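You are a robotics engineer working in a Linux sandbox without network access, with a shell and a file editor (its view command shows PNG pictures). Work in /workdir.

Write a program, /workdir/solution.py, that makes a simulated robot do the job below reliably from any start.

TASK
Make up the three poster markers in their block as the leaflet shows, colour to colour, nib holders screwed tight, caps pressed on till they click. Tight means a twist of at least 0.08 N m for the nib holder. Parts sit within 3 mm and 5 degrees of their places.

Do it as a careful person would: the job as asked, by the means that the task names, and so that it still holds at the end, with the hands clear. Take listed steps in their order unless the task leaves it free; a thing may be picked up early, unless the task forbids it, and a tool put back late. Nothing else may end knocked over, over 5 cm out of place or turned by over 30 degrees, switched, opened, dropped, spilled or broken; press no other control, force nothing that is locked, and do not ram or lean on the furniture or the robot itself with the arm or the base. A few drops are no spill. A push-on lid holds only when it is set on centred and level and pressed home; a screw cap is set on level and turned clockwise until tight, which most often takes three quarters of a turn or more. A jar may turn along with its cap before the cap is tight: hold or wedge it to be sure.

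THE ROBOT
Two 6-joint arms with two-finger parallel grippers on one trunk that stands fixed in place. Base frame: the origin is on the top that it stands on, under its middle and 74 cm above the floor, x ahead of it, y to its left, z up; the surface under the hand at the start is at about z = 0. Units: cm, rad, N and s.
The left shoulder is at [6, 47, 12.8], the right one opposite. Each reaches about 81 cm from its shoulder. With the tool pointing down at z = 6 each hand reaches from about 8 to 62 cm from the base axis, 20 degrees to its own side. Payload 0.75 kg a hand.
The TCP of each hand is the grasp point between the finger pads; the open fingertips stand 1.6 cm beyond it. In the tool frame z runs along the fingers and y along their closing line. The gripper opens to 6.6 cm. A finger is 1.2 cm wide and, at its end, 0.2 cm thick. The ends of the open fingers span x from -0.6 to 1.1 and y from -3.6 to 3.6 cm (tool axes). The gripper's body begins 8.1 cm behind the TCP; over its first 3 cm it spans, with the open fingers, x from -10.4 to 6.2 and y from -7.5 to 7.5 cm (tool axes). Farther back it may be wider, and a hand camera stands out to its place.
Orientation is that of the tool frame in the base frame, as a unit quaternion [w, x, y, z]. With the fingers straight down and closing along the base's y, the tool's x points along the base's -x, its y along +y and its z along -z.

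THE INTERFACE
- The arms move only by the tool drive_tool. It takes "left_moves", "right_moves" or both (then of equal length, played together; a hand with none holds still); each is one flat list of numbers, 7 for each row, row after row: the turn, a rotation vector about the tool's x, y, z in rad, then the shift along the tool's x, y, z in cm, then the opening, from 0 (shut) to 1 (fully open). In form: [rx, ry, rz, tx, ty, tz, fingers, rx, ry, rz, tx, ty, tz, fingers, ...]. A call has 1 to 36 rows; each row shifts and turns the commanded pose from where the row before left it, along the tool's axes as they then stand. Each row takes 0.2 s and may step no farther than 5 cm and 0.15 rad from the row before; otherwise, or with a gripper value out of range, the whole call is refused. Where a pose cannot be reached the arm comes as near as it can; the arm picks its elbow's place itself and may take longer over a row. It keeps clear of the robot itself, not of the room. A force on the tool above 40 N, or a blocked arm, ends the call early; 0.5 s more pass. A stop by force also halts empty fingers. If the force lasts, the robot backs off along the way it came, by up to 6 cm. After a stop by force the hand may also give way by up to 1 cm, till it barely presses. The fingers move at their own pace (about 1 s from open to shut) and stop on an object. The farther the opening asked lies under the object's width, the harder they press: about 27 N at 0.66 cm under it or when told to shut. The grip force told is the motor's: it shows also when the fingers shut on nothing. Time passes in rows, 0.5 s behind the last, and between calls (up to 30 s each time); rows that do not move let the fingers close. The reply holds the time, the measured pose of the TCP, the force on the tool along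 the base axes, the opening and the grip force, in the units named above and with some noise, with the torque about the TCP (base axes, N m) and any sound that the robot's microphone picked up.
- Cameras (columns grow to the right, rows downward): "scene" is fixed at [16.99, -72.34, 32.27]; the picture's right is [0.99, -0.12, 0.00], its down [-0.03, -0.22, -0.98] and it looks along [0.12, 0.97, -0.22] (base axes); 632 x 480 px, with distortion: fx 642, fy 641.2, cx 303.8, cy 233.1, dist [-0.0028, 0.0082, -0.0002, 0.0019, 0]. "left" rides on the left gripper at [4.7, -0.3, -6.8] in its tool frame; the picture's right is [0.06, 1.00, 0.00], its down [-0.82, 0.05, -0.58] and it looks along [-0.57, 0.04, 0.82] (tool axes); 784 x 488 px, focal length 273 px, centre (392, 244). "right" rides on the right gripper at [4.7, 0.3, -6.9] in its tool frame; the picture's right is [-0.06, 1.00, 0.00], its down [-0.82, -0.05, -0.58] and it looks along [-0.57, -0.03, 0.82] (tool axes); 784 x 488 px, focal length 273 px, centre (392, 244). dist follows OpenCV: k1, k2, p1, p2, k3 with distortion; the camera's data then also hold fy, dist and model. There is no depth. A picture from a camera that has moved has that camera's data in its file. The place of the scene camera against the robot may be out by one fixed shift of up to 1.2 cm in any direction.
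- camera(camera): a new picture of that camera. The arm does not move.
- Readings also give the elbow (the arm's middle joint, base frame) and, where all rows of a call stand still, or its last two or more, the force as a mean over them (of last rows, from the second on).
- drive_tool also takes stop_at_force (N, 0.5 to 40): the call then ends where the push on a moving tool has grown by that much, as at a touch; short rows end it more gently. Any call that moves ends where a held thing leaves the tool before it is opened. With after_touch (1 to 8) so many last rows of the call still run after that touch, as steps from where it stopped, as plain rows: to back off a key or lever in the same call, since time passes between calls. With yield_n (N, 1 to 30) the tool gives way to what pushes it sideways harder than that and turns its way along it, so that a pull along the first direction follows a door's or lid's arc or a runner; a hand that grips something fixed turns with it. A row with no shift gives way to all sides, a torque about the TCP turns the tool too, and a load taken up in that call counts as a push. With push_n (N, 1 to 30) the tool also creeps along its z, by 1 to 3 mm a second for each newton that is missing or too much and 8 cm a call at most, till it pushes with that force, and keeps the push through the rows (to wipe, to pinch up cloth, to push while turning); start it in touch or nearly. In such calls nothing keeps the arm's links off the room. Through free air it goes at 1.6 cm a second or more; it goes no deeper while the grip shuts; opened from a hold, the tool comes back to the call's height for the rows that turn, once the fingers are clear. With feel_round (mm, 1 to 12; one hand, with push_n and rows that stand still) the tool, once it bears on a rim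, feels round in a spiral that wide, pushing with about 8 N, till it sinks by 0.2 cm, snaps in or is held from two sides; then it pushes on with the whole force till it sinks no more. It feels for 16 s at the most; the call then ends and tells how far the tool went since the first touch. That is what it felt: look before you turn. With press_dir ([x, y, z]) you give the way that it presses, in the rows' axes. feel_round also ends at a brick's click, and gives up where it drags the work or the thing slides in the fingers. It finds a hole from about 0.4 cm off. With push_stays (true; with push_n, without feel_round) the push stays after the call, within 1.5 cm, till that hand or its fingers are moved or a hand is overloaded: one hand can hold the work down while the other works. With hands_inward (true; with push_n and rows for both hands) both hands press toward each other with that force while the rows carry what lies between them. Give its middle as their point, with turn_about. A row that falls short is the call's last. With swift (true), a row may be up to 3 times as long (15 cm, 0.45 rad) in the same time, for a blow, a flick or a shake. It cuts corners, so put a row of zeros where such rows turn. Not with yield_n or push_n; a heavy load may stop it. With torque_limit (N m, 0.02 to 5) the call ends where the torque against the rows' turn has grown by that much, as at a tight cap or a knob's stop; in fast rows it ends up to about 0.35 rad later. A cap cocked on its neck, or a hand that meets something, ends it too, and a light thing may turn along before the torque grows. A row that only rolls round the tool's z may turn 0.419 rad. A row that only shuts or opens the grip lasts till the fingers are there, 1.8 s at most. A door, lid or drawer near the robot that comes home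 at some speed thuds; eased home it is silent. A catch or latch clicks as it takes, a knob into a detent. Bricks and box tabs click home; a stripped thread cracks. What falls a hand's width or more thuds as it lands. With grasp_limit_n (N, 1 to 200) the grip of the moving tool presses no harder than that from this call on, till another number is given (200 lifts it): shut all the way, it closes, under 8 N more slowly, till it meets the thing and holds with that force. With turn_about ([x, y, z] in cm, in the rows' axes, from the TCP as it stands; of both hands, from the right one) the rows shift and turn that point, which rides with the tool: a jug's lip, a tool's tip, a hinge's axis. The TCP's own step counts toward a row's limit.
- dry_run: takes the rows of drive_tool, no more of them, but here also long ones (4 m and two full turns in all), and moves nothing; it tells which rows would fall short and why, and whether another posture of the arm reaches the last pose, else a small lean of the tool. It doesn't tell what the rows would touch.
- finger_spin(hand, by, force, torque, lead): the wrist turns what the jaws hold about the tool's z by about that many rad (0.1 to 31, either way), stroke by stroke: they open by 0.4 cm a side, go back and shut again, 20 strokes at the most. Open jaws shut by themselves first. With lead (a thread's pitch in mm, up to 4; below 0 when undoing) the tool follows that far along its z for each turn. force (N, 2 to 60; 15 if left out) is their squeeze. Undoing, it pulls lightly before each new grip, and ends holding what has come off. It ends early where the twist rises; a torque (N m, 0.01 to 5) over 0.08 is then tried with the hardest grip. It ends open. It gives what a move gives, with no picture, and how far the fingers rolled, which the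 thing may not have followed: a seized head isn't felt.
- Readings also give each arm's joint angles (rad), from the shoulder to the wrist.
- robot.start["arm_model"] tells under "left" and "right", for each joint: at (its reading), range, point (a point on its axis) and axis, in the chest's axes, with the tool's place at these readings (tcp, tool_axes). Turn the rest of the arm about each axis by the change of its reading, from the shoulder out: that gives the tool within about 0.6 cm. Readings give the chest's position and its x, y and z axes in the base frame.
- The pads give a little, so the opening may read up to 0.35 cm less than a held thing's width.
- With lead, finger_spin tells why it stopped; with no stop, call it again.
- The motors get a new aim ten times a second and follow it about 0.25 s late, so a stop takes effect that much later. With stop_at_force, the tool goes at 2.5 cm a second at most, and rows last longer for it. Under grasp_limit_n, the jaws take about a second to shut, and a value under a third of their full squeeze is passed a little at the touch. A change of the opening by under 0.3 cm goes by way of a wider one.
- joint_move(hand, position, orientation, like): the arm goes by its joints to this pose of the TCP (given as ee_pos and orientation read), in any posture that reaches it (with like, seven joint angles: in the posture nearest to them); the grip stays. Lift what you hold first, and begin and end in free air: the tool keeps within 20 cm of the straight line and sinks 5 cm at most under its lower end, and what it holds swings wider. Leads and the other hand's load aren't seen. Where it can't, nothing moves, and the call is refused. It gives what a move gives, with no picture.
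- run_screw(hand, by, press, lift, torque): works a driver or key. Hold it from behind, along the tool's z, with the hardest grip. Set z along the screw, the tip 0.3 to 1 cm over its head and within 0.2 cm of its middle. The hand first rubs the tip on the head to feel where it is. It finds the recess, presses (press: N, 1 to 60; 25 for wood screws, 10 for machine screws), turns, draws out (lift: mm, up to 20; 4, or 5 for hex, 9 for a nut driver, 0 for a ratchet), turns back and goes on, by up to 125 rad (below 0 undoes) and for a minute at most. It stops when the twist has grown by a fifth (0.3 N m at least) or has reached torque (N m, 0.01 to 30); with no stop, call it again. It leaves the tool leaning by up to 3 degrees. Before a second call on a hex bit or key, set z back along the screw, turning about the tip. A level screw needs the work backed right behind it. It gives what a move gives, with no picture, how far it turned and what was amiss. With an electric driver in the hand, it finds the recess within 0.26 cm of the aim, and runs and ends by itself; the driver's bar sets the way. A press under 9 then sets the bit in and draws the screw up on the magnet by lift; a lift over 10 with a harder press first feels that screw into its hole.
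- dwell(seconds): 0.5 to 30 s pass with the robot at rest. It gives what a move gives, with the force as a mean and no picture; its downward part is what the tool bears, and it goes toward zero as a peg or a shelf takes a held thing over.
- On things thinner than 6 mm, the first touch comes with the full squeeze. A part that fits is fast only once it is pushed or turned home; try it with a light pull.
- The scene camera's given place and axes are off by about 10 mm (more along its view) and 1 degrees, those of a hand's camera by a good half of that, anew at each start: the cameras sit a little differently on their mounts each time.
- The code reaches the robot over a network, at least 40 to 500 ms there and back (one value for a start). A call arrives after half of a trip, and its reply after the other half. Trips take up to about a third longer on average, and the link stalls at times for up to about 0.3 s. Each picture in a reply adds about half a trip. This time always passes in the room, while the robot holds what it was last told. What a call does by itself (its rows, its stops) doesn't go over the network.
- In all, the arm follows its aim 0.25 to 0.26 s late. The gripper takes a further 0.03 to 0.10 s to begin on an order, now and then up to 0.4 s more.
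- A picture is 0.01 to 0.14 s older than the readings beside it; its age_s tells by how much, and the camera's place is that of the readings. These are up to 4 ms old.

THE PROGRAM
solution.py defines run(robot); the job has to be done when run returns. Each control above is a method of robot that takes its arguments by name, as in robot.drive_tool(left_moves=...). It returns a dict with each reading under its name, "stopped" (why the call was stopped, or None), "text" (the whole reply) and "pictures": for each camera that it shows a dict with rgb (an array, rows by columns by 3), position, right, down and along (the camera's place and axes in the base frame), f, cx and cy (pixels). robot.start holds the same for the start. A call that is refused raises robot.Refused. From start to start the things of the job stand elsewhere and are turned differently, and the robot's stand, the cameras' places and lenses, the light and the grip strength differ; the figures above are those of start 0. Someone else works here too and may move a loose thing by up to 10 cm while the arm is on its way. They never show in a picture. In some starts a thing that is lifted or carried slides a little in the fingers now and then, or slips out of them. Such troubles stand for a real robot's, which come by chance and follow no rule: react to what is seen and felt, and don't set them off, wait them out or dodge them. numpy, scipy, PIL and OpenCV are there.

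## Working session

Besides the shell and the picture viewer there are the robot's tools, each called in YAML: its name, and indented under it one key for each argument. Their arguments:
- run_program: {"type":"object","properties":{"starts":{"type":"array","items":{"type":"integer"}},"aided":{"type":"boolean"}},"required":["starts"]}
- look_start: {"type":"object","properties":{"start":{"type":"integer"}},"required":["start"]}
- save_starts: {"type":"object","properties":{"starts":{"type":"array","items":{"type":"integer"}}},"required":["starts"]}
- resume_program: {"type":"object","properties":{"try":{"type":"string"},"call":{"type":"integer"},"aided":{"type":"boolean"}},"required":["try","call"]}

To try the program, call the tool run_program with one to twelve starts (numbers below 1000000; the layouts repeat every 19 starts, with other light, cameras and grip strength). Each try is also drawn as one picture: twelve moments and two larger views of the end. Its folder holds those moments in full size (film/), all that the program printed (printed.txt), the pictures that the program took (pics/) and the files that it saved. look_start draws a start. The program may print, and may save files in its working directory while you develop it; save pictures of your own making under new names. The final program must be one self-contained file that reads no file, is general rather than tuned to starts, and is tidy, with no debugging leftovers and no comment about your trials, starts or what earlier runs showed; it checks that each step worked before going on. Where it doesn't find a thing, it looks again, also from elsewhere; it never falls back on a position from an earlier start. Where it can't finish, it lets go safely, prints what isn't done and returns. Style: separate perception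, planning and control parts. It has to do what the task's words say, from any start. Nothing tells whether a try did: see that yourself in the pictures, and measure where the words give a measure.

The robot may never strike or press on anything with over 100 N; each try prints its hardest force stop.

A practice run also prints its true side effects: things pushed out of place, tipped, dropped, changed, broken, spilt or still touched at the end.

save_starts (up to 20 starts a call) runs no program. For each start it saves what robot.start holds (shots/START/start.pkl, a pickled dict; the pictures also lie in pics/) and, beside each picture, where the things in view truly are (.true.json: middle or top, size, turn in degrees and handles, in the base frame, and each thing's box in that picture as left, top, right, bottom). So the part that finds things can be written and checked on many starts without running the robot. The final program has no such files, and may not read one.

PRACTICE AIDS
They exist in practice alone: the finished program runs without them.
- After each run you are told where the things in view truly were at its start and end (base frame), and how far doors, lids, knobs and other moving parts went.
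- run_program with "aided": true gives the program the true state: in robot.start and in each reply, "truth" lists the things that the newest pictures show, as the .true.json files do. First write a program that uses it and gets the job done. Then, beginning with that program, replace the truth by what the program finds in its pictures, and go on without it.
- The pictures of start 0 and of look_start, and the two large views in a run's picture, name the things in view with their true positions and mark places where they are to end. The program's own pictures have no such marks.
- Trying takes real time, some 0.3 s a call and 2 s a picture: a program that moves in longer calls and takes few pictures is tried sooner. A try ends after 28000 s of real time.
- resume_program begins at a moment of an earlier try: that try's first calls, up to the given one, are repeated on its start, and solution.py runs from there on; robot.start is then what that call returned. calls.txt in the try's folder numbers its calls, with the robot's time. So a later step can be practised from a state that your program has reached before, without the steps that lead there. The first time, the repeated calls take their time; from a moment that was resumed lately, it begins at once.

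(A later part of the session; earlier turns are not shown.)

```bash
cd /workdir && cat src/c_shapes.py src/d_finding.py
```

```text
# ======================================================================
# Perception: the shapes of the parts and of the fingers
# ======================================================================

BLOCK_SIZE = np.array([20.0, 8.0, 3.4])
SOCKET_PITCH, SOCKET_WIDTH, SOCKET_FLOOR = 6.2, 2.34, 0.8
HOLDER_SIZE = np.array([14.0, 6.0, 4.0])
HOLDER_FLOOR = 0.6
TAG_Y, TAG_SIZE = -2.71, (2.81, 1.41)
LEAFLET_LEAN, LEAFLET_LENGTH = 29 * DEG, 31.0
FULL_OPENING = 6.6


def box_corners(low, high):
    return np.array([[x, y, z] for x in (low[0], high[0]) for y in (low[1], high[1])
                     for z in (low[2], high[2])], float)


def tag_centre(slot):
    return np.array([slot * SOCKET_PITCH, TAG_Y, BLOCK_SIZE[2] + 0.04])


def block_outline(eye, empty):
    """The tags, the empty sockets and the rim of the block; a side that faces the eye ends at its foot."""
    outline = Outline()
    for out, along in ((X, Y), (-X, Y), (Y, X), (-Y, X)):
        facing, half = (eye - out * BLOCK_SIZE / 2) @ out > 0, along * BLOCK_SIZE / 2
        middle = out * BLOCK_SIZE / 2 + (not facing) * BLOCK_SIZE[2] * Z
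        outline.line(middle - half, middle + half, -Z if facing else out, "white", round(2 * norm(half)), 0.3 if facing else 0.6, 0.04)
    for slot in (-1, 0, 1):
        outline.rectangle(tag_centre(slot), TAG_SIZE, "tint", 7)
        if slot in empty:
            outline.rectangle(np.array([slot * SOCKET_PITCH, 0, BLOCK_SIZE[2]]), (SOCKET_WIDTH,) * 2, "dark")
    return outline


def finger_outline(width):
    """The three straight edges that each finger shows to its camera, in the tool frame."""
    outline = Outline()
    for side in (-1, 1):
        def at(x, y, z):
            return np.array([x, side * (width / 2 + y), z])
        outline.line(at(-0.096, -0.014, 1.6), at(-1.935, 0.509, -3.507), -side * Y, "dark", 24, trim=0.04)
        outline.line(at(-0.096, -0.014, 1.6), at(0.906, -0.014, 1.604), -side * Y, "dark", 6, trim=0.2)
        outline.line(at(0.906, 0.165, 1.604), at(1.573, 1.63, -1.694), X, "dark", 20, trim=0.05)
    return outline


def finger_hulls(width):
    """Convex pieces that together cover the fingers, in the tool frame."""
    tip = [[-0.1, 0, 1.6], [0.9, 0, 1.6], [0.9, 0.2, 1.6], [-0.1, 0.2, 1.6], [1.6, 0.3, -1.7], [1.6, 1.65, -1.7],
           [-1.95, 0.5, -3.5], [-1.95, 2.2, -3.5]]
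    bow = [[1.6, 0.3, -1.7], [1.6, 1.65, -1.7], [-1.95, 0.5, -3.5], [-2.3, 0.6, -5.2], [-2.3, 2.6, -5.2],
           [2.0, 0.5, -3.2], [2.0, 2.3, -3.2], [2.7, 0.6, -4.3], [2.7, 2.4, -4.3], [2.7, 0.7, -5.4], [2.7, 2.6, -5.4]]
    return [(np.array(piece) + width / 2 * Y) * [1, side, 1] for piece in (tip, bow) for side in (-1, 1)]


class Turned:
    """A solid of revolution: (radius, height, material of the face that follows) from the bottom up.

    Its patches are bits of its surface: place, normal, area and whether it is white there.
    """

    def __init__(self, profile):
        self.profile = profile
        self.r, self.z = np.array([p[:2] for p in profile], float).T
        self.height, self.radius = self.z.max(), self.r.max()
        wide = self.z[self.r == self.radius].max()
        self.pieces = [(0, wide, 0, self.radius), (wide, self.height, 0, self.r[self.r < self.radius].max())]
        patches = []
        for (r0, z0, material), (r1, z1, _) in zip(profile, profile[1:]):
            length = np.hypot(r1 - r0, z1 - z0)
            count = int(np.ceil(length / 0.8))
            for share in (np.arange(count) + 0.5) / count if material else ():
                r, z = r0 + share * (r1 - r0), z0 + share * (z1 - z0)
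                for turn in np.arange(12) * np.pi / 6:
                    out = np.array([np.cos(turn), np.sin(turn), 0])
                    normal = ((z1 - z0) * out - (r1 - r0) * Z) / length
                    patches.append([*(r * out + z * Z), *normal, r * length / count * np.pi / 6, material == "white"])
        self.patches = np.array(patches)

    def hulls(self):
        ring = np.linspace(0, 2 * np.pi, 16, endpoint=False)
        rings = [np.c_[r * np.cos(ring), r * np.sin(ring), np.full(16, z)] for r, z in zip(self.r, self.z)]
        return [np.vstack(pair) for pair in zip(rings, rings[1:])]

    def in_sight(self, points, eye):
        probes = points[:, None] + unit(eye - points)[:, None] * np.geomspace(0.12, 9, 22)[None, :, None]
        limit = np.interp(probes[..., 2], self.z + 1e-6 * np.arange(len(self.z)), self.r, left=-1, right=-1)
        return ~(np.hypot(probes[..., 0], probes[..., 1]) < limit - 0.02).any(1)

    def outline(self, eye, colour, white="white"):
        """The edges that an eye at this place in the solid's frame can see."""
        outline = Outline()
        ring = np.linspace(0, 2 * np.pi, 28, endpoint=False) + heading(eye)
        radial = np.c_[np.cos(ring), np.sin(ring), 0 * ring]
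        slopes = unit(np.c_[np.diff(self.r), np.diff(self.z)])
        materials = [{"colour": colour, "white": white}.get(p[2]) for p in self.profile[:-1]]

        def facing(face, points):
            normals = slopes[face, 1] * radial - slopes[face, 0] * Z
            return np.sum(normals * unit(eye - points), 1)

        def add(points, tangents, outward, material, keep):
            keep = keep & self.in_sight(points, eye)
            if material:
                outline.add(points[keep], tangents[keep], outward[keep], material)

        for k in range(1, len(self.r) - 1):
            points, tangents = self.r[k] * radial + self.z[k] * Z, np.cross(Z, radial)
            below, above = facing(k - 1, points), facing(k, points)
            up, down = (s * (slopes[j, 0] * radial + slopes[j, 1] * Z) for s, j in ((1, k - 1), (-1, k)))
            if slopes[k - 1, 0] * slopes[k, 1] - slopes[k - 1, 1] * slopes[k, 0] > 0:
                add(points, tangents, up, materials[k - 1], (below > 0.1) & (above < 0))
                add(points, tangents, down, materials[k], (above > 0.1) & (below < 0))
            if materials[k - 1] != materials[k] and colour in materials[k - 1:k + 1]:
                add(points, tangents, up if materials[k - 1] == colour else down, colour, (below > 0.1) & (above > 0.1))
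        for k, (dr, dz) in enumerate(slopes):
            length = np.hypot(self.r[k + 1] - self.r[k], self.z[k + 1] - self.z[k])
            cosine = (dz * self.r[k] + dr * (eye[2] - self.z[k])) / max(dz * np.hypot(*eye[:2]), 1e-9)
            if length < 0.25 or abs(cosine) > 0.98:
                continue
            count = int(np.clip(length / 0.25, 2, 24))
            share = (np.arange(count)[:, None] + 0.5) / count
            for turn in heading(eye) + np.arccos(cosine) * np.array([-1, 1]):
                out = np.array([np.cos(turn), np.sin(turn), 0])
                along = np.tile(dr * out + dz * Z, (count, 1))
                add(self.r[k] * out + self.z[k] * Z + share * length * along, along,
                    np.tile(dz * out - dr * Z, (count, 1)), materials[k], np.ones(count, bool))
        return outline


class Barrel:
    """A square tube with rounded edges and a threaded neck on top."""

    def __init__(self, half, rounding, shoulder, neck):
        self.half, self.rounding, self.shoulder, self.neck = half, rounding, shoulder, neck
        self.height, self.radius = neck.height, half
        self.pieces = [(0, shoulder, half, 0), (shoulder, neck.height, 0, neck.radius)]
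        sides = [[*(half * out + across * np.cross(Z, out) + z * Z), *out, 0.75, 0] for out in (X, Y, -X, -Y)
                 for across in (-0.7, 0, 0.7) for z in np.arange(0.5, shoulder, 1.0)]
        foot = [[x, y, 0, 0, 0, -1, 1.0, 0] for x in (-0.5, 0.5) for y in (-0.5, 0.5)]
        self.patches = np.vstack([sides, foot, neck.patches])

    def in_sight(self, points, eye):
        body = solid(pose(self.shoulder / 2 * Z), (self.half, self.half, self.shoulder / 2))
        return ~Room([body]).hides(points, eye, -0.05)

    def hulls(self):
        return [box_corners((-self.half, -self.half, 0), (self.half, self.half, self.shoulder))] + self.neck.hulls()

    def outline(self, eye, colour, white="white"):
        outline, middle = Outline(), self.shoulder / 2 * Z
        core = np.array([self.half, self.half, self.shoulder / 2]) - self.rounding
        for k in range(3):
            along, u, v = np.roll(np.eye(3), -k, 0)
            for a, b in ((-1, -1), (-1, 1), (1, -1), (1, 1)):
                point = middle + (a * u + b * v) * core
                normal = unit(np.cross(along, eye - point))
                normal *= np.sign(normal @ (a * u + b * v))
                if a * (normal @ u) >= 0 and b * (normal @ v) >= 0:
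                    point = point + self.rounding * normal
                    outline.line(point - along * core, point + along * core, normal, colour,
                                 26 if k == 2 else 7, trim=0.02 if k == 2 else 0.05)
        if eye[2] > self.shoulder + 1:
            ring = heading(eye) + np.linspace(-1.25, 1.25, 21)
            radial = np.c_[np.cos(ring), np.sin(ring), 0 * ring]
            outline.add(self.neck.radius * radial + self.shoulder * Z, np.cross(Z, radial), Z, colour)
        return outline.include(self.neck.outline(eye, colour, white).without(lambda points: ~self.in_sight(points, eye)))


BARREL = Barrel(1.1, 0.15, 9.25, Turned([(0.9, 9.25, "white"), (0.9, 10.2, "white"), (0.78, 10.2, None), (0, 10.2, None)]))
CARTRIDGE = Turned([(0, 0, "colour"), (0.625, 0, "colour"), (0.625, 9.85, "colour"), (0.625, 10.2, "white"),
                    (0.625, 11.2, "white"), (0.52, 11.5, "white"), (0, 11.5, None)])
NIB_HOLDER = Turned([(0, 0, "colour"), (1.2, 0, "colour"), (1.2, 3.1, "colour"), (0.8, 3.1, "white"), (0.8, 3.7, "white"),
                     (0.55, 4.2, "white"), (0.38, 4.2, "colour"), (0.38, 4.9, "colour"), (0.2, 5.3, "colour"), (0, 5.3, None)])
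CAP = Turned([(0, 0, "colour"), (1.125, 0, "colour"), (1.125, 3.1, "colour"), (1.05, 3.2, "colour"), (0, 3.2, None)])
NECK_TOP, MARKER_TOP = SOCKET_FLOOR + BARREL.height, 16.4
SHAPES = {"barrel": BARREL, "cartridge": CARTRIDGE, "nib holder": NIB_HOLDER, "cap": CAP}


def tinted_middle(shape):
    """How high the middle of a part's coloured surface is."""
    return np.average(shape.patches[:, 2], weights=shape.patches[:, 6] * (1 - shape.patches[:, 7]))


def part_solids(shape, frame):
    return [solid(frame @ pose((low + high) / 2 * Z), (half, half, (high - low) / 2), rounding)
            for low, high, half, rounding in shape.pieces]


# ======================================================================
# Perception: finding the fingers, the block and the parts in pictures
# ======================================================================

def level_pose(x, y, yaw=0.0, z=0.0):
    return pose((x, y, z), rot(yaw * Z))


def levelled(frame):
    return level_pose(*frame[:2, 3], heading(frame[:3, 0]))


def lying_pose(shape, middle, yaw):
    axis = np.array([np.cos(yaw), np.sin(yaw), 0])
    return pose(np.r_[middle[:2], shape.radius] - shape.height / 2 * axis, np.c_[-Z, np.cross(axis, -Z), axis])


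def settled(seen, resting):
    """The pose seen, with the height and the slope of a pose that rests on its support."""
    yaw = heading(seen[:3, 2]) - heading(resting[:3, 2]) if abs(resting[2, 2]) < 0.5 else swing(resting[:3, 0], seen[:3, 0], Z)
    return pose(np.r_[seen[:2, 3], resting[2, 3]], rot(yaw * Z) @ resting[:3, :3])


def fit_mount(pictures, given, near=None):
    """The camera's true pose on the tool, from (picture, finger opening) pairs."""
    sights = [(View(picture, np.eye(4)), None) for picture, _ in pictures]
    outlines = [finger_outline(width) for _, width in pictures]

    def attempt(x, reaches):
        return Fit(sights, lambda y: inv(given @ twist(y)), lambda eye, k: outlines[k],
                   [0.5, 0.5, 1.2, 0.012, 0.012, 0.012], reaches, x)

    best = None if near is None else attempt(untwist(inv(given) @ near), (4, 2))
    for shift in [(0, 0, 0)] + [(a, b, c) for c in (0, -1.2, 1.2) for a in (0, -0.6, 0.6) for b in (0.6, -0.6, 0)]:
        if best is not None and best.share > 0.88:
            break
        fit = attempt(np.r_[shift, 0, 0, 0], (24, 16, 10, 6, 3, 2))
        best = fit if best is None or fit.share > best.share else best
    return inv(best.pose), best.share


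def fit_block(view, guess, hidden, empty, level=False):
    """The block's pose, free or kept about level on the table; None if too little of it shows."""
    outline = block_outline(apply(inv(guess), view.camera[:3, 3]), empty)
    spread = [1.5, 1.5, 0.12, 0.008, 0.008, 0.1] if level else [3, 3, 3, 0.15, 0.15, 0.15]
    fit = Fit([(view, hidden)], lambda x: guess @ twist(x), lambda eye, k: outline, spread, (20, 14) * level + (9, 6, 4, 2, 2))
    upright = angle(fit.pose[:3, 2], Z) < 12 * DEG and abs(fit.pose[2, 3]) < 4.5
    enough = fit.count > 40 or (level and fit.count > 24 and fit.sigma[:2].max() < 0.12)
    return fit if upright and enough and fit.share > 0.65 else None


def find_tags(view, hidden):
    """Coloured patches of about a tag's size that lie on white."""
    tags = []
    for colour in COLOURS:
        for blob in view.blobs((view.layer(colour) > 0.5) & ~hidden, 14):
            centre = blob.mean(0)
            size = cv2.minAreaRect(np.float32(view.on_level(blob, BLOCK_SIZE[2])[:, :2]))[1]
            rim = cv2.convexHull(np.int32(blob))[:, 0] - centre
            rim = centre + rim + 3.5 * unit(rim)
            if 1.5 < max(size) < 4.4 and 0.6 < min(size) < 2.4 and view.lookup(view.layer("white"), rim).mean() > 0.45:
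                tags.append((colour, centre))
    return tags


def find_block(view, hidden, empty=(-1, 0, 1), cover=None):
    """Searches the whole picture for the block; cover(pose) gives the pixels that its markers hide."""
    tags, eye, best = find_tags(view, hidden), view.camera[:3, 3], None
    for i, (colour_a, a) in enumerate(tags):
        for colour_b, b in tags[:i]:
            pa, pb = view.on_level(a, BLOCK_SIZE[2]), view.on_level(b, BLOCK_SIZE[2])
            for slot_a, slot_b in ((-1, 0), (0, 1), (0, -1), (1, 0), (-1, 1), (1, -1)):
                scale = SOCKET_PITCH * abs(slot_b - slot_a) / max(norm(pb - pa), 1e-6)
                if colour_a == colour_b or not 0.78 < scale < 1.28:
                    continue
                rotation = rot(Z * heading((pb - pa) * (slot_b - slot_a)))
                guess = pose(eye + scale * (pa - eye) - rotation @ tag_centre(slot_a), rotation)
                fit = fit_block(view, guess, hidden | cover(guess) if cover else hidden, empty)
                if fit and (best is None or fit.count > best.count):
                    best = fit
                if best and best.share > 0.85 and best.count > 120:
                    return best
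    return best


def read_tags(view, block, hidden):
    """The colour of each tag that shows, by slot."""
    seen = {}
    for slot in (-1, 0, 1):
        uv = view.project(apply(block, tag_centre(slot) + np.outer(np.linspace(-0.9, 0.9, 7), X)))
        uv = uv[view.inside(uv) & ~view.lookup(hidden, uv)]
        for colour in COLOURS:
            if len(uv) >= 4 and view.lookup(view.layer(colour), uv).mean() > 0.7:
                seen[slot] = colour
    return seen
```

```bash
cd /workdir && cat src/e_scene.py
```

```text
# ======================================================================
# Perception: what stands where
# ======================================================================

ALL_PARTS = [(kind, colour) for kind in SHAPES for colour in COLOURS]
SURE = 0.5


class Part:
    """One piece of a marker; its frame has its origin at the foot and z along its axis."""

    def __init__(self, kind, colour, frame):
        self.kind, self.colour, self.frame, self.shape = kind, colour, frame, SHAPES[kind]
        self.placed, self.fast, self.score = False, False, 0.0

    def __str__(self):
        return f"{self.colour} {self.kind}"

    @property
    def key(self):
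        return self.kind, self.colour

    @property
    def middle(self):
        return apply(self.frame, self.shape.height / 2 * Z)

    @property
    def upright(self):
        return bool(self.frame[2, 2] > 0.99)

    @property
    def leaning(self):
        return bool(0.1 < abs(self.frame[2, 2]) < 0.99)

    @property
    def toppled(self):
        """Whether it is not as at the start, when the barrels lie and all else stands."""
        return self.leaning or self.upright == (self.kind == "barrel")

    @property
    def ends(self):
        return apply(self.frame, np.outer([0, self.shape.height], Z))

    @property
    def in_holder(self):
        return self.kind == "cartridge" and self.upright and not self.placed

    def at(self, frame):
        return Part(self.kind, self.colour, frame)

    def solids(self):
        return part_solids(self.shape, self.frame)

    def outline(self, view, room):
        """The edges that a view can show of the part, in the part's frame."""
        eye = view.camera[:3, 3]
        return self.shape.outline(apply(inv(self.frame), eye), self.colour).without(
            lambda points: room.hides(apply(self.frame, points), eye))


class Scene:
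    """The block, the parts whose places are known, and the other things on the table."""

    def __init__(self, fixed):
        self.fixed, self.clutter = fixed, []
        self.block, self.holder = None, None
        self.slots, self.parts, self.lifted = {}, {}, set()

    def room(self, *without):
        solids = self.fixed + self.clutter
        for frame, size in ((self.block, BLOCK_SIZE), (self.holder, HOLDER_SIZE)):
            if frame is not None:
                solids = solids + [solid(frame @ pose(size[2] / 2 * Z), size / 2)]
        return Room(solids + [s for part in self.parts.values() if part not in without for s in part.solids()])

    def missing(self):
        return [key for key in ALL_PARTS if key not in self.parts]

    def forget(self, part):
        self.parts.pop(part.key, None)

    def marker(self, colour):
        """The parts of one colour that are in their places, from the barrel up."""
        return [part for kind in SHAPES for part in [self.parts.get((kind, colour))] if part and part.placed]

    def empty_slots(self):
        return [slot for colour, slot in self.slots.items() if not self.marker(colour)]

    def axis(self, colour):
        """The frame on the table's level whose z is the axis of a marker."""
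        return self.block @ pose(self.slots[colour] * SOCKET_PITCH * X)

    def place(self, part, height):
        part.placed, part.frame = True, self.axis(part.colour) @ pose(height * Z)
        self.parts[part.key] = part

    def move_block(self, block):
        self.block = levelled(block)
        for part in self.parts.values():
            if part.placed:
                self.place(part, part.frame[2, 3])

    def behind_markers(self, view, block):
        """The pixels that the markers hide if the block is at this pose."""
        hulls = [apply(part.frame, hull) for part in self.parts.values() if part.placed for hull in part.shape.hulls()]
        return view.cover(hulls, block @ inv(self.block))

    def sight_block(self, view, guess):
        """The fit of the block near a guess, or None if it is not there."""
        hidden = view.hidden | self.behind_markers(view, guess)
        fit = fit_block(view, guess, hidden, self.empty_slots(), level=True)
        return fit if fit and all(self.slots[c] == slot for slot, c in read_tags(view, fit.pose, hidden).items()) else None

    def seek_block(self, views):
        """Finds the block anew, wherever it stands; tells whether it was found."""
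        fits = [self.sight_block(view, self.block) for view in views]
        if not any(fits):
            rough = [find_block(view, view.hidden, self.empty_slots(), lambda at: self.behind_markers(view, at)) for view in views]
            fits = [self.sight_block(view, levelled(fit.pose)) for view, fit in zip(views, rough) if fit]
        if any(fits):
            self.move_block(max(filter(None, fits), key=lambda fit: fit.share * fit.count).pose)
        return any(fits)

    def seek_parts(self, views, held):
        """Finds the loose parts anew, first as they stood at the start, then in any other way."""
        loose, lost = [part for part in self.parts.values() if not part.placed and part not in held], self.missing()
        for view in views:
            view.hidden = view.hidden | self.behind_markers(view, self.block)
        holder, self.holder = self.holder, None
        found = find_parts(views, [part.key for part in loose] + lost, self.room(*loose, *held), known=loose)
        moved = {key: part for key, part in found.items() if part.score > (SURE if key in lost else 0.9)
                 and key not in self.lifted and not any(alike(part, known) for known in loose)}
        self.parts.update(moved)
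        stock = [part for part in self.parts.values() if part.in_holder and part.key not in self.lifted]
        self.holder = holder_pose(stock, holder) if any(part.key in moved for part in stock) else holder
        self.seek_fallen(views, self.missing() + [key for key, part in moved.items() if part.toppled], held)

    def seek_fallen(self, views, wanted, held):
        """Finds parts that may lie anyhow, short of being in their places."""
        self.parts = {key: part for key, part in self.parts.items() if key not in wanted}
        hulls = [apply(part.frame, hull) for part in self.parts.values() if part not in held for hull in part.shape.hulls()]
        hulls += [apply(self.axis(colour), box_corners((-1.1, -1.1, BLOCK_SIZE[2]), (1.1, 1.1, MARKER_TOP))) for _, colour in wanted]
        for view in views:
            view.hidden = view.hidden | view.cover(hulls, np.eye(4), 2)
        room = self.room(*held)
        for key, part in find_parts(views, wanted, room, anyhow=True).items():
            if part.score > SURE:
                part.frame = triangulate(views, part, room) if part.shape.height > 8 else part.frame
                self.parts[key] = part


def triangulate(views, part, room):
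    """The pose of a long part from all views at once; it is taken for level wherever it nearly is."""
    frame, middle, outlines = part.frame, part.middle, [part.outline(view, room) for view in views]
    fit = Fit([(view, view.hidden) for view in views], lambda x: shifted(turned(frame, x[3:], middle), x[:3]),
              lambda eye, k: outlines[k], [0.5, 0.5, 0.5, 0.1, 0.1, 0.1], (16, 12, 12, 9, 9, 6, 6))
    seen = part.at(fit.pose)
    if seen.ends[:, 2].max() < part.shape.radius + 1.0:
        return lying_pose(part.shape, seen.middle, heading(fit.pose[:3, 2]))
    return fit.pose if part.leaning or angle(frame[:3, 2], fit.pose[:3, 2]) > 8 * DEG else frame


def fit_loose(view, part, room, reaches=(14, 10, 6, 4, 2), stray=(0.8, 0.8, 0.2)):
    """Fits a part that rests on its support, stands in the holder or leans on something."""
    frame, outline = part.frame, part.outline(view, room)
    pivot = min(part.ends, key=lambda end: end[2]) if part.leaning else part.middle
    lean = 0.08 if part.leaning else 0.025 if part.in_holder else 0.008
    return Fit([(view, view.hidden)], lambda x: shifted(turned(frame, x[3:], pivot), x[:3]), lambda eye, k: outline,
               [*stray, lean, lean, 0.15], reaches)


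def fit_held(view, part, tool, grasp):
    """Fits a part between the fingers; grasp is its last known pose in the tool frame.

    The tops of the long parts lie in the hand's shade and their feet mirror the table, so any edge counts there.
    """
    def attempt(outline, reaches, x=None, lean=0.1, stray=0.3):
        return Fit([(view, view.fingers)], lambda y: tool @ twist(y) @ grasp, lambda eye, k: outline,
                   np.r_[stray, 0.05, stray, 0.12 * stray, lean, 0.12 * stray], reaches, x)

    eye = apply(inv(tool @ grasp), view.camera[:3, 3])
    coloured, plain = part.shape.outline(eye, part.colour), part.shape.outline(eye, "any", "any")
    if part.kind == "barrel":
        kept = attempt(plain, (6, 4, 2), lean=0.015, stray=0.1)
        slid = attempt(plain, (3, 2, 2), attempt(coloured, (24, 14, 10, 6, 4, 2)).x)
        return slid if slid.count > kept.count + 7 else kept
    if part.kind != "cartridge":
        return attempt(coloured, (14, 10, 6, 4, 2), lean=0.015 if part.kind == "cap" else 0.1)
    middle = coloured.without(lambda points: np.abs(points[:, 2] - 7.6) > 2.65)
    x = attempt(middle, (20, 14, 10, 6, 4, 2), lean=0.003).x
    ends = plain.without(lambda points: np.abs(points[:, 2] - 7.6) < 2.65)
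    foot = ends.without(lambda points: points[:, 2] > 0)
    whole = middle.include(ends).include(foot).include(foot)
    fits = [attempt(whole, (3, 2, 2), x + [0, 0, 0, 0, lean, 0]) for lean in np.arange(-4, 5) * 1.2 * DEG]
    return max(fits, key=lambda fit: fit.share - abs(fit.x[4]))


def fit_marker(view, scene, colour, axis, stray=0.5, held=None):
    """Fits the axis of a marker, as far as that is made up, starting from a guess."""
    marker, top, outline = scene.marker(colour), pose(NECK_TOP * Z), Outline()
    room, eye = scene.room(held, *marker), apply(inv(axis), view.camera[:3, 3])
    for k, part in enumerate(marker):
        if part.kind != "cartridge":
            lift = part.frame[2, 3]
            shown = Outline().include(part.shape.outline(eye - lift * Z, colour), lift)
            for upper in marker[k + 1:]:
                foot = upper.frame[2, 3] * Z
                shown = shown.without(lambda points: ~upper.shape.in_sight(points - foot, eye - foot))
            outline.include(shown.without(lambda points: room.hides(apply(axis, points), view.camera[:3, 3])))

    def attempt(reaches, x=None):
        return Fit([(view, view.hidden)], lambda y: axis @ top @ twist(y) @ inv(top), lambda eye, k: outline,
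                   [stray, stray, 0.1, 0.008, 0.008, 0.04], reaches, x)

    fit = attempt((16, 12) * (stray > 0.3) + (8, 5, 3, 2))
    if fit.share < 0.5:
        starts = np.linspace(-1.6 * stray, 1.6 * stray, 5)
        best = max((attempt((5, 3, 2), [a, b, 0, 0, 0, 0]) for a in starts for b in starts), key=lambda other: other.count)
        fit = best if best.share > 0.6 else fit
    return fit


def table_tint(views):
    """The colour of the table, as one camera shows it."""
    grid = np.stack(np.meshgrid(np.arange(10, 42.0), np.arange(-30, 40.0), [0.0]), -1).reshape(-1, 3)
    levels = np.vstack([view.lookup(view.levels(), uv[shown]) for view in views for uv, shown in [view.shows(grid)]])
    return np.median(-np.diff(levels, axis=1), 0)


def leaning_board(cells):
    """The solid for a leaflet that stands on these cells of the table, facing the robot."""
    ys = np.unique(cells[:, 1])
    front = np.array([[cells[cells[:, 1] == y, 0].min(), y] for y in ys])
    slopes = [(b[0] - a[0]) / (b[1] - a[1]) for a, b in zip(front, front[12:])]
    frame = level_pose(0, 0, -np.arctan(np.median(slopes)) if slopes else 0.0)
    x, y = (front @ frame[:2, :2]).T
    along = y[np.abs(x - np.median(x)) < 1.5]
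    foot = frame @ pose((np.median(x) - 0.7, (along.min() + along.max()) / 2, 0), rot(LEAFLET_LEAN * Y))
    return solid(foot @ pose((7, 0, LEAFLET_LENGTH / 2)), (7, np.ptp(along) / 2 + 1, LEAFLET_LENGTH / 2))


def find_clutter(views, known):
    """Solids for the bulky things that are not in the known room: all that no view sees the table through."""
    step = 0.5
    grid = np.stack(np.meshgrid(np.arange(0, 68, step), np.arange(-56, 56, step), np.arange(9.0), indexing="ij"), -1)
    seen, free = np.zeros((2, *grid.shape[:3]), bool)
    for view in views:
        uv, shown = view.shows(grid)
        shown &= np.linalg.norm(grid - view.camera[:3, 3], axis=-1) < 65
        seen |= shown
        free |= shown & (view.lookup(cv2.erode(view.layer("table"), np.ones((3, 3))), uv) > 0.5)
    heights, cells = np.cumprod(~free, 2).sum(2) * seen[..., 0], grid[:, :, 0]
    apart = known.distances(cells.reshape(-1, 3) + Z).min(0).reshape(heights.shape) > 2.0
    bulky = cv2.morphologyEx(np.uint8(apart & (heights > 4)), cv2.MORPH_OPEN, cv2.getStructuringElement(cv2.MORPH_ELLIPSE, (7, 7)))
    count, labels = cv2.connectedComponents(bulky)
    solids = []
    for k in range(1, count):
        mine = cells[labels == k][:, :2]
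        if mine[:, 0].max() > 62 and mine[:, 0].min() > 30:
            solids.append(leaning_board(mine))
        else:
            (x, y), size, turn = cv2.minAreaRect(np.float32(mine))
            height = min(np.percentile(heights[labels == k], 25) - 0.5, 8)
            solids.append(solid(level_pose(x, y, turn * DEG), (size[0] / 2 + 0.5, size[1] / 2 + 0.5, height)))
    return solids


def paint(view, part, room):
    """How well the picture's colours fit a part, from 0 to 1, and how much of the part is in sight."""
    eye = view.camera[:3, 3]
    local, patches = apply(inv(part.frame), eye), part.shape.patches
    facing = np.sum(patches[:, 3:6] * unit(local - patches[:, :3]), 1)
    patches, area = patches[facing > 0.1], (facing ** 2 * patches[:, 6])[facing > 0.1]
    area = area * part.shape.in_sight(patches[:, :3], local)
    points, white = apply(part.frame, patches[:, :3]), patches[:, 7] > 0
    uv, shown = view.shows(points)
    weight = area * shown * ~room.hides(points, eye)
    tinted = weight[~white] @ view.lookup(view.layer(part.colour), uv[~white]) / max(weight[~white].sum(), 1e-6)
    whitened = (weight[white] @ view.lookup(view.layer("white"), uv[white]) + 0.035) / (weight[white].sum() + 0.15)
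    fits = tinted * (0.3 + 0.7 * ramp(whitened, 0.1, 0.75)) if part.kind != "cap" else tinted
    return float(fits), float(weight.sum() / max(area.sum(), 1e-6))


def presence(view, part, room):
    """How surely a part shows in its place, from 0 to 1; of a cartridge only the head sticks out."""
    if part.kind != "cartridge":
        return paint(view, part, room)[0]
    outline = part.shape.outline(apply(inv(part.frame), view.camera[:3, 3]), part.colour, "any")
    head = outline.without(lambda points: points[:, 2] < 10.1)
    return Fit([(view, view.hidden)], lambda x: shifted(part.frame, x), lambda eye, k: head, [0.1] * 3, (5, 3, 2)).share


def hollowness(view, part, end):
    """How plainly an end of a cap looks open (up to 1) or closed (down to -1): its inside is unevenly lit."""
    eye, ring = apply(inv(part.frame), view.camera[:3, 3]), np.linspace(0, 2 * np.pi, 12, endpoint=False)
    disc = np.vstack([np.c_[r * np.cos(ring), r * np.sin(ring), np.full(12, end)] for r in (0.25, 0.5, 0.7)])
    uv, shown = view.shows(apply(part.frame, disc))
    width = abs(unit(eye - end * Z)[2]) * (not 0 < eye[2] < part.shape.height) * view.focal[0] / norm(eye)
    facing = shown.all() and abs(eye[2] - end) < abs(eye[2] - part.shape.height / 2)
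    return facing * ramp(width, 2.0, 4.5) * (2 * ramp(view.lookup(view.levels(), uv).mean(1).std(), 0.08, 0.2) - 1)


def either_way(view, part, score):
    """A cap as fitted and turned end over end, each with its share of the score."""
    lead = hollowness(view, part, 0.0) - hollowness(view, part, part.shape.height)
    over = part.at(part.frame @ pose(part.shape.height * Z, rot(np.pi * X)))
    return [(score * min(1, 0.75 + 0.6 * way * lead), cap) for way, cap in ((1, part), (-1, over))]


def standing_guesses(view, blob, kind, floor):
    if kind != "cartridge":
        spot = view.on_level(blob, floor + tinted_middle(SHAPES[kind])).mean(0)
        return [level_pose(*spot[:2], yaw, floor) for yaw in ((0, 0.5, 1.0) if kind == "barrel" else (0,))]
    outward = view.on_level(blob, 0) - view.camera[:3, 3]
    top = blob[np.argsort(np.linalg.norm(outward, axis=1))[-max(len(blob) // 8, 1):]].mean(0)
    foot = max(floor, HOLDER_FLOOR)
    return [level_pose(*view.on_level(uv, foot + z)[:2], 0, foot) for uv, z in ((top, 9.4), (blob.mean(0), 6.9))]


def lying_guesses(view, blob, kind, floor):
    shape = SHAPES[kind]
    spots = view.on_level(blob, floor + shape.radius)[:, :2]
    yaws = heading(main_direction(spots)) + np.arange(0, 2 * np.pi, np.pi if shape.height > 8 else np.pi / 4)
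    centres = spots.mean(0) + (shape.height / 2 - tinted_middle(shape)) * np.c_[np.cos(yaws), np.sin(yaws)]
    return [shifted(lying_pose(shape, centre, yaw), floor * Z) for centre, yaw in zip(centres, yaws)]


def leaning_guesses(view, blob, kind):
    """Poses of a long part with one end on the table and the other raised."""
    shape, frames = SHAPES[kind], []
    length, along = 2 * tinted_middle(shape), blob[np.argsort(blob @ main_direction(blob))]
    tips = [tip.mean(0) for tip in (along[:len(blob) // 15], along[-len(blob) // 15:])]
    for (below, above), height in itertools.product((tips, tips[::-1]), np.arange(2.5, length, 1.0)):
        low, high = view.on_level(below, shape.radius), view.on_level(above, height)
        for axis in unit([high - low, low - high]) if 0.75 < norm(high - low) / length < 1.15 else ():
            side = unit(np.cross(Z, axis))
            frames.append(pose((low + high - length * axis) / 2, np.c_[np.cross(side, axis), side, axis]))
    return frames


def can_rest(part, room):
    """Whether a part could stay as it is: in nothing, and flat on the table or else touching something."""
    gap = room.distances(part_balls(part.shape, part.frame)[:, :3]).min() - part.shape.radius
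    on_table = not part.leaning and part.ends[:, 2].min() < 1.5
    return (on_table and part.in_holder) or -0.8 < gap < (np.inf if on_table else 0.8 if part.leaning else 0.3)


def guesses(view, blob, kind, colour, room, anyhow):
    """Ways in which a part of this kind could make a patch of colour, in groups of a like posture."""
    blob, groups = blob[::max(len(blob) // 150, 1)], []
    for floor in (0.0, BLOCK_SIZE[2], HOLDER_SIZE[2]) if anyhow else (0.0,):
        groups += [standing_guesses(view, blob, kind, floor), lying_guesses(view, blob, kind, floor)]
    groups += [leaning_guesses(view, blob, kind)] if anyhow and SHAPES[kind].height > 8 else []
    return [[part for frame in group for part in [Part(kind, colour, frame)]
             if -2 < part.middle[0] < 62 and abs(part.middle[1]) < 56 and (not anyhow or can_rest(part, room))] for group in groups]


def sightings(view, wanted, room, anyhow):
    """Everything in one view that may be a wanted (kind, colour), as (score, part, how exact)."""
    def around(part):
        return room.plus([solid(pose(part.frame[:3, 3] * [1, 1, 0]), (2, 2, HOLDER_SIZE[2]))]) if part.in_holder else room

    def looks(part, blob):
        fits, share = paint(view, part, around(part))
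        covered = view.lookup(view.cover(part.shape.hulls(), part.frame, 1), blob).mean()
        return fits * covered * ramp(share, 0.2, 0.5) * (0.85 if part.leaning else 0.8 if part.toppled and not anyhow else 1.0)

    found, eye = [], view.camera[:3, 3]
    for colour in {colour for _, colour in wanted}:
        for blob in view.blobs((view.layer(colour) > 0.5) & ~view.hidden, 40):
            spot = view.on_level(blob.mean(0), 4.5)
            if norm(spot - eye) > 55 or room.hides(view.on_level(blob[::len(blob) // 20], 7.0 + 8 * anyhow), eye).all():
                continue
            ranked = []
            for kind in [kind for kind, c in wanted if c == colour]:
                for group in guesses(view, blob, kind, colour, room, anyhow):
                    options = sorted(((looks(part, blob), part) for part in group), key=lambda o: -o[0])
                    ranked += options[:1 if group and group[0].upright else 2]
            for score, part in sorted(ranked, key=lambda o: -o[0])[:4 + 4 * anyhow]:
                if score > 0.15:
                    fit = fit_loose(view, part, around(part), (6, 4, 2), (1.2, 1.2, 0.3 if part.leaning else 0.03))
                    part.frame = fit.pose
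                    score = fit.share * looks(part, blob) * ramp(fit.count, 5, 20)
                    ways = either_way(view, part, score) if anyhow and part.kind == "cap" else [(score, part)]
                    found += [(*way, 1 / norm(part.middle - eye) ** 2) for way in ways if way[0] > 0.2]
    return found


def alike(a, b):
    return a.key == b.key and norm(a.middle - b.middle) < 1.8 and a.frame[:3, 2] @ b.frame[:3, 2] > 0.9 and a.leaning == b.leaning


def find_parts(views, wanted, room, known=(), anyhow=False):
    """The wanted parts that the views agree on, each with its score; a part that is still at its known place goes first."""
    seen = [sightings(view, wanted, room, anyhow) for view in views]
    ranked = []
    for _, part, _ in (s for some in seen for s in some):
        groups = [[s for s in some if alike(s[1], part)] for some in seen]
        scores, parts, exact = zip(*[max(group, key=lambda s: s[0]) for group in groups if group])
        weights = np.array(scores) ** 2 * exact
        best = parts[int(np.argmax(weights))]
        shift = np.average([p.middle for p in parts], 0, weights) - best.middle
        merged = best.at(shifted(best.frame, shift))
        merged.score = float(np.sum(np.array(scores) ** 2))
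        ranked.append(merged)
    found = {}
    for part in sorted(ranked, key=lambda part: -part.score * (3 if any(alike(part, other) for other in known) else 1)):
        if part.key not in found and all(Room(other.solids()).distances(part.middle[None]).min() > 0.3 for other in found.values()):
            found[part.key] = part
    return found


def holder_pose(parts, last=None):
    """The holder's pose from the cartridges that stand in it in a row; one alone is taken for its middle."""
    spots = np.array([part.middle[:2] for part in parts if part.in_holder])
    if len(spots) > 1:
        return level_pose(*spots.mean(0), heading(main_direction(spots)))
    return pose(np.r_[spots[0], 0], last) if len(spots) else last


def white_balance(views, block):
    """Gains that make the top of the block grey, as one camera shows it."""
    points = apply(block, [[x, 2.6, BLOCK_SIZE[2]] for x in np.arange(-9, 9.1)])
    whites = np.vstack([view.lookup(view.image, uv[shown & (view.lookup(view.layer("white"), uv) > 0.5)])
                        for view in views for uv, shown in [view.shows(points)]])
    return np.median(whites[:, 1:2] / whites, 0) if len(whites) > 10 else np.ones(3)
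```

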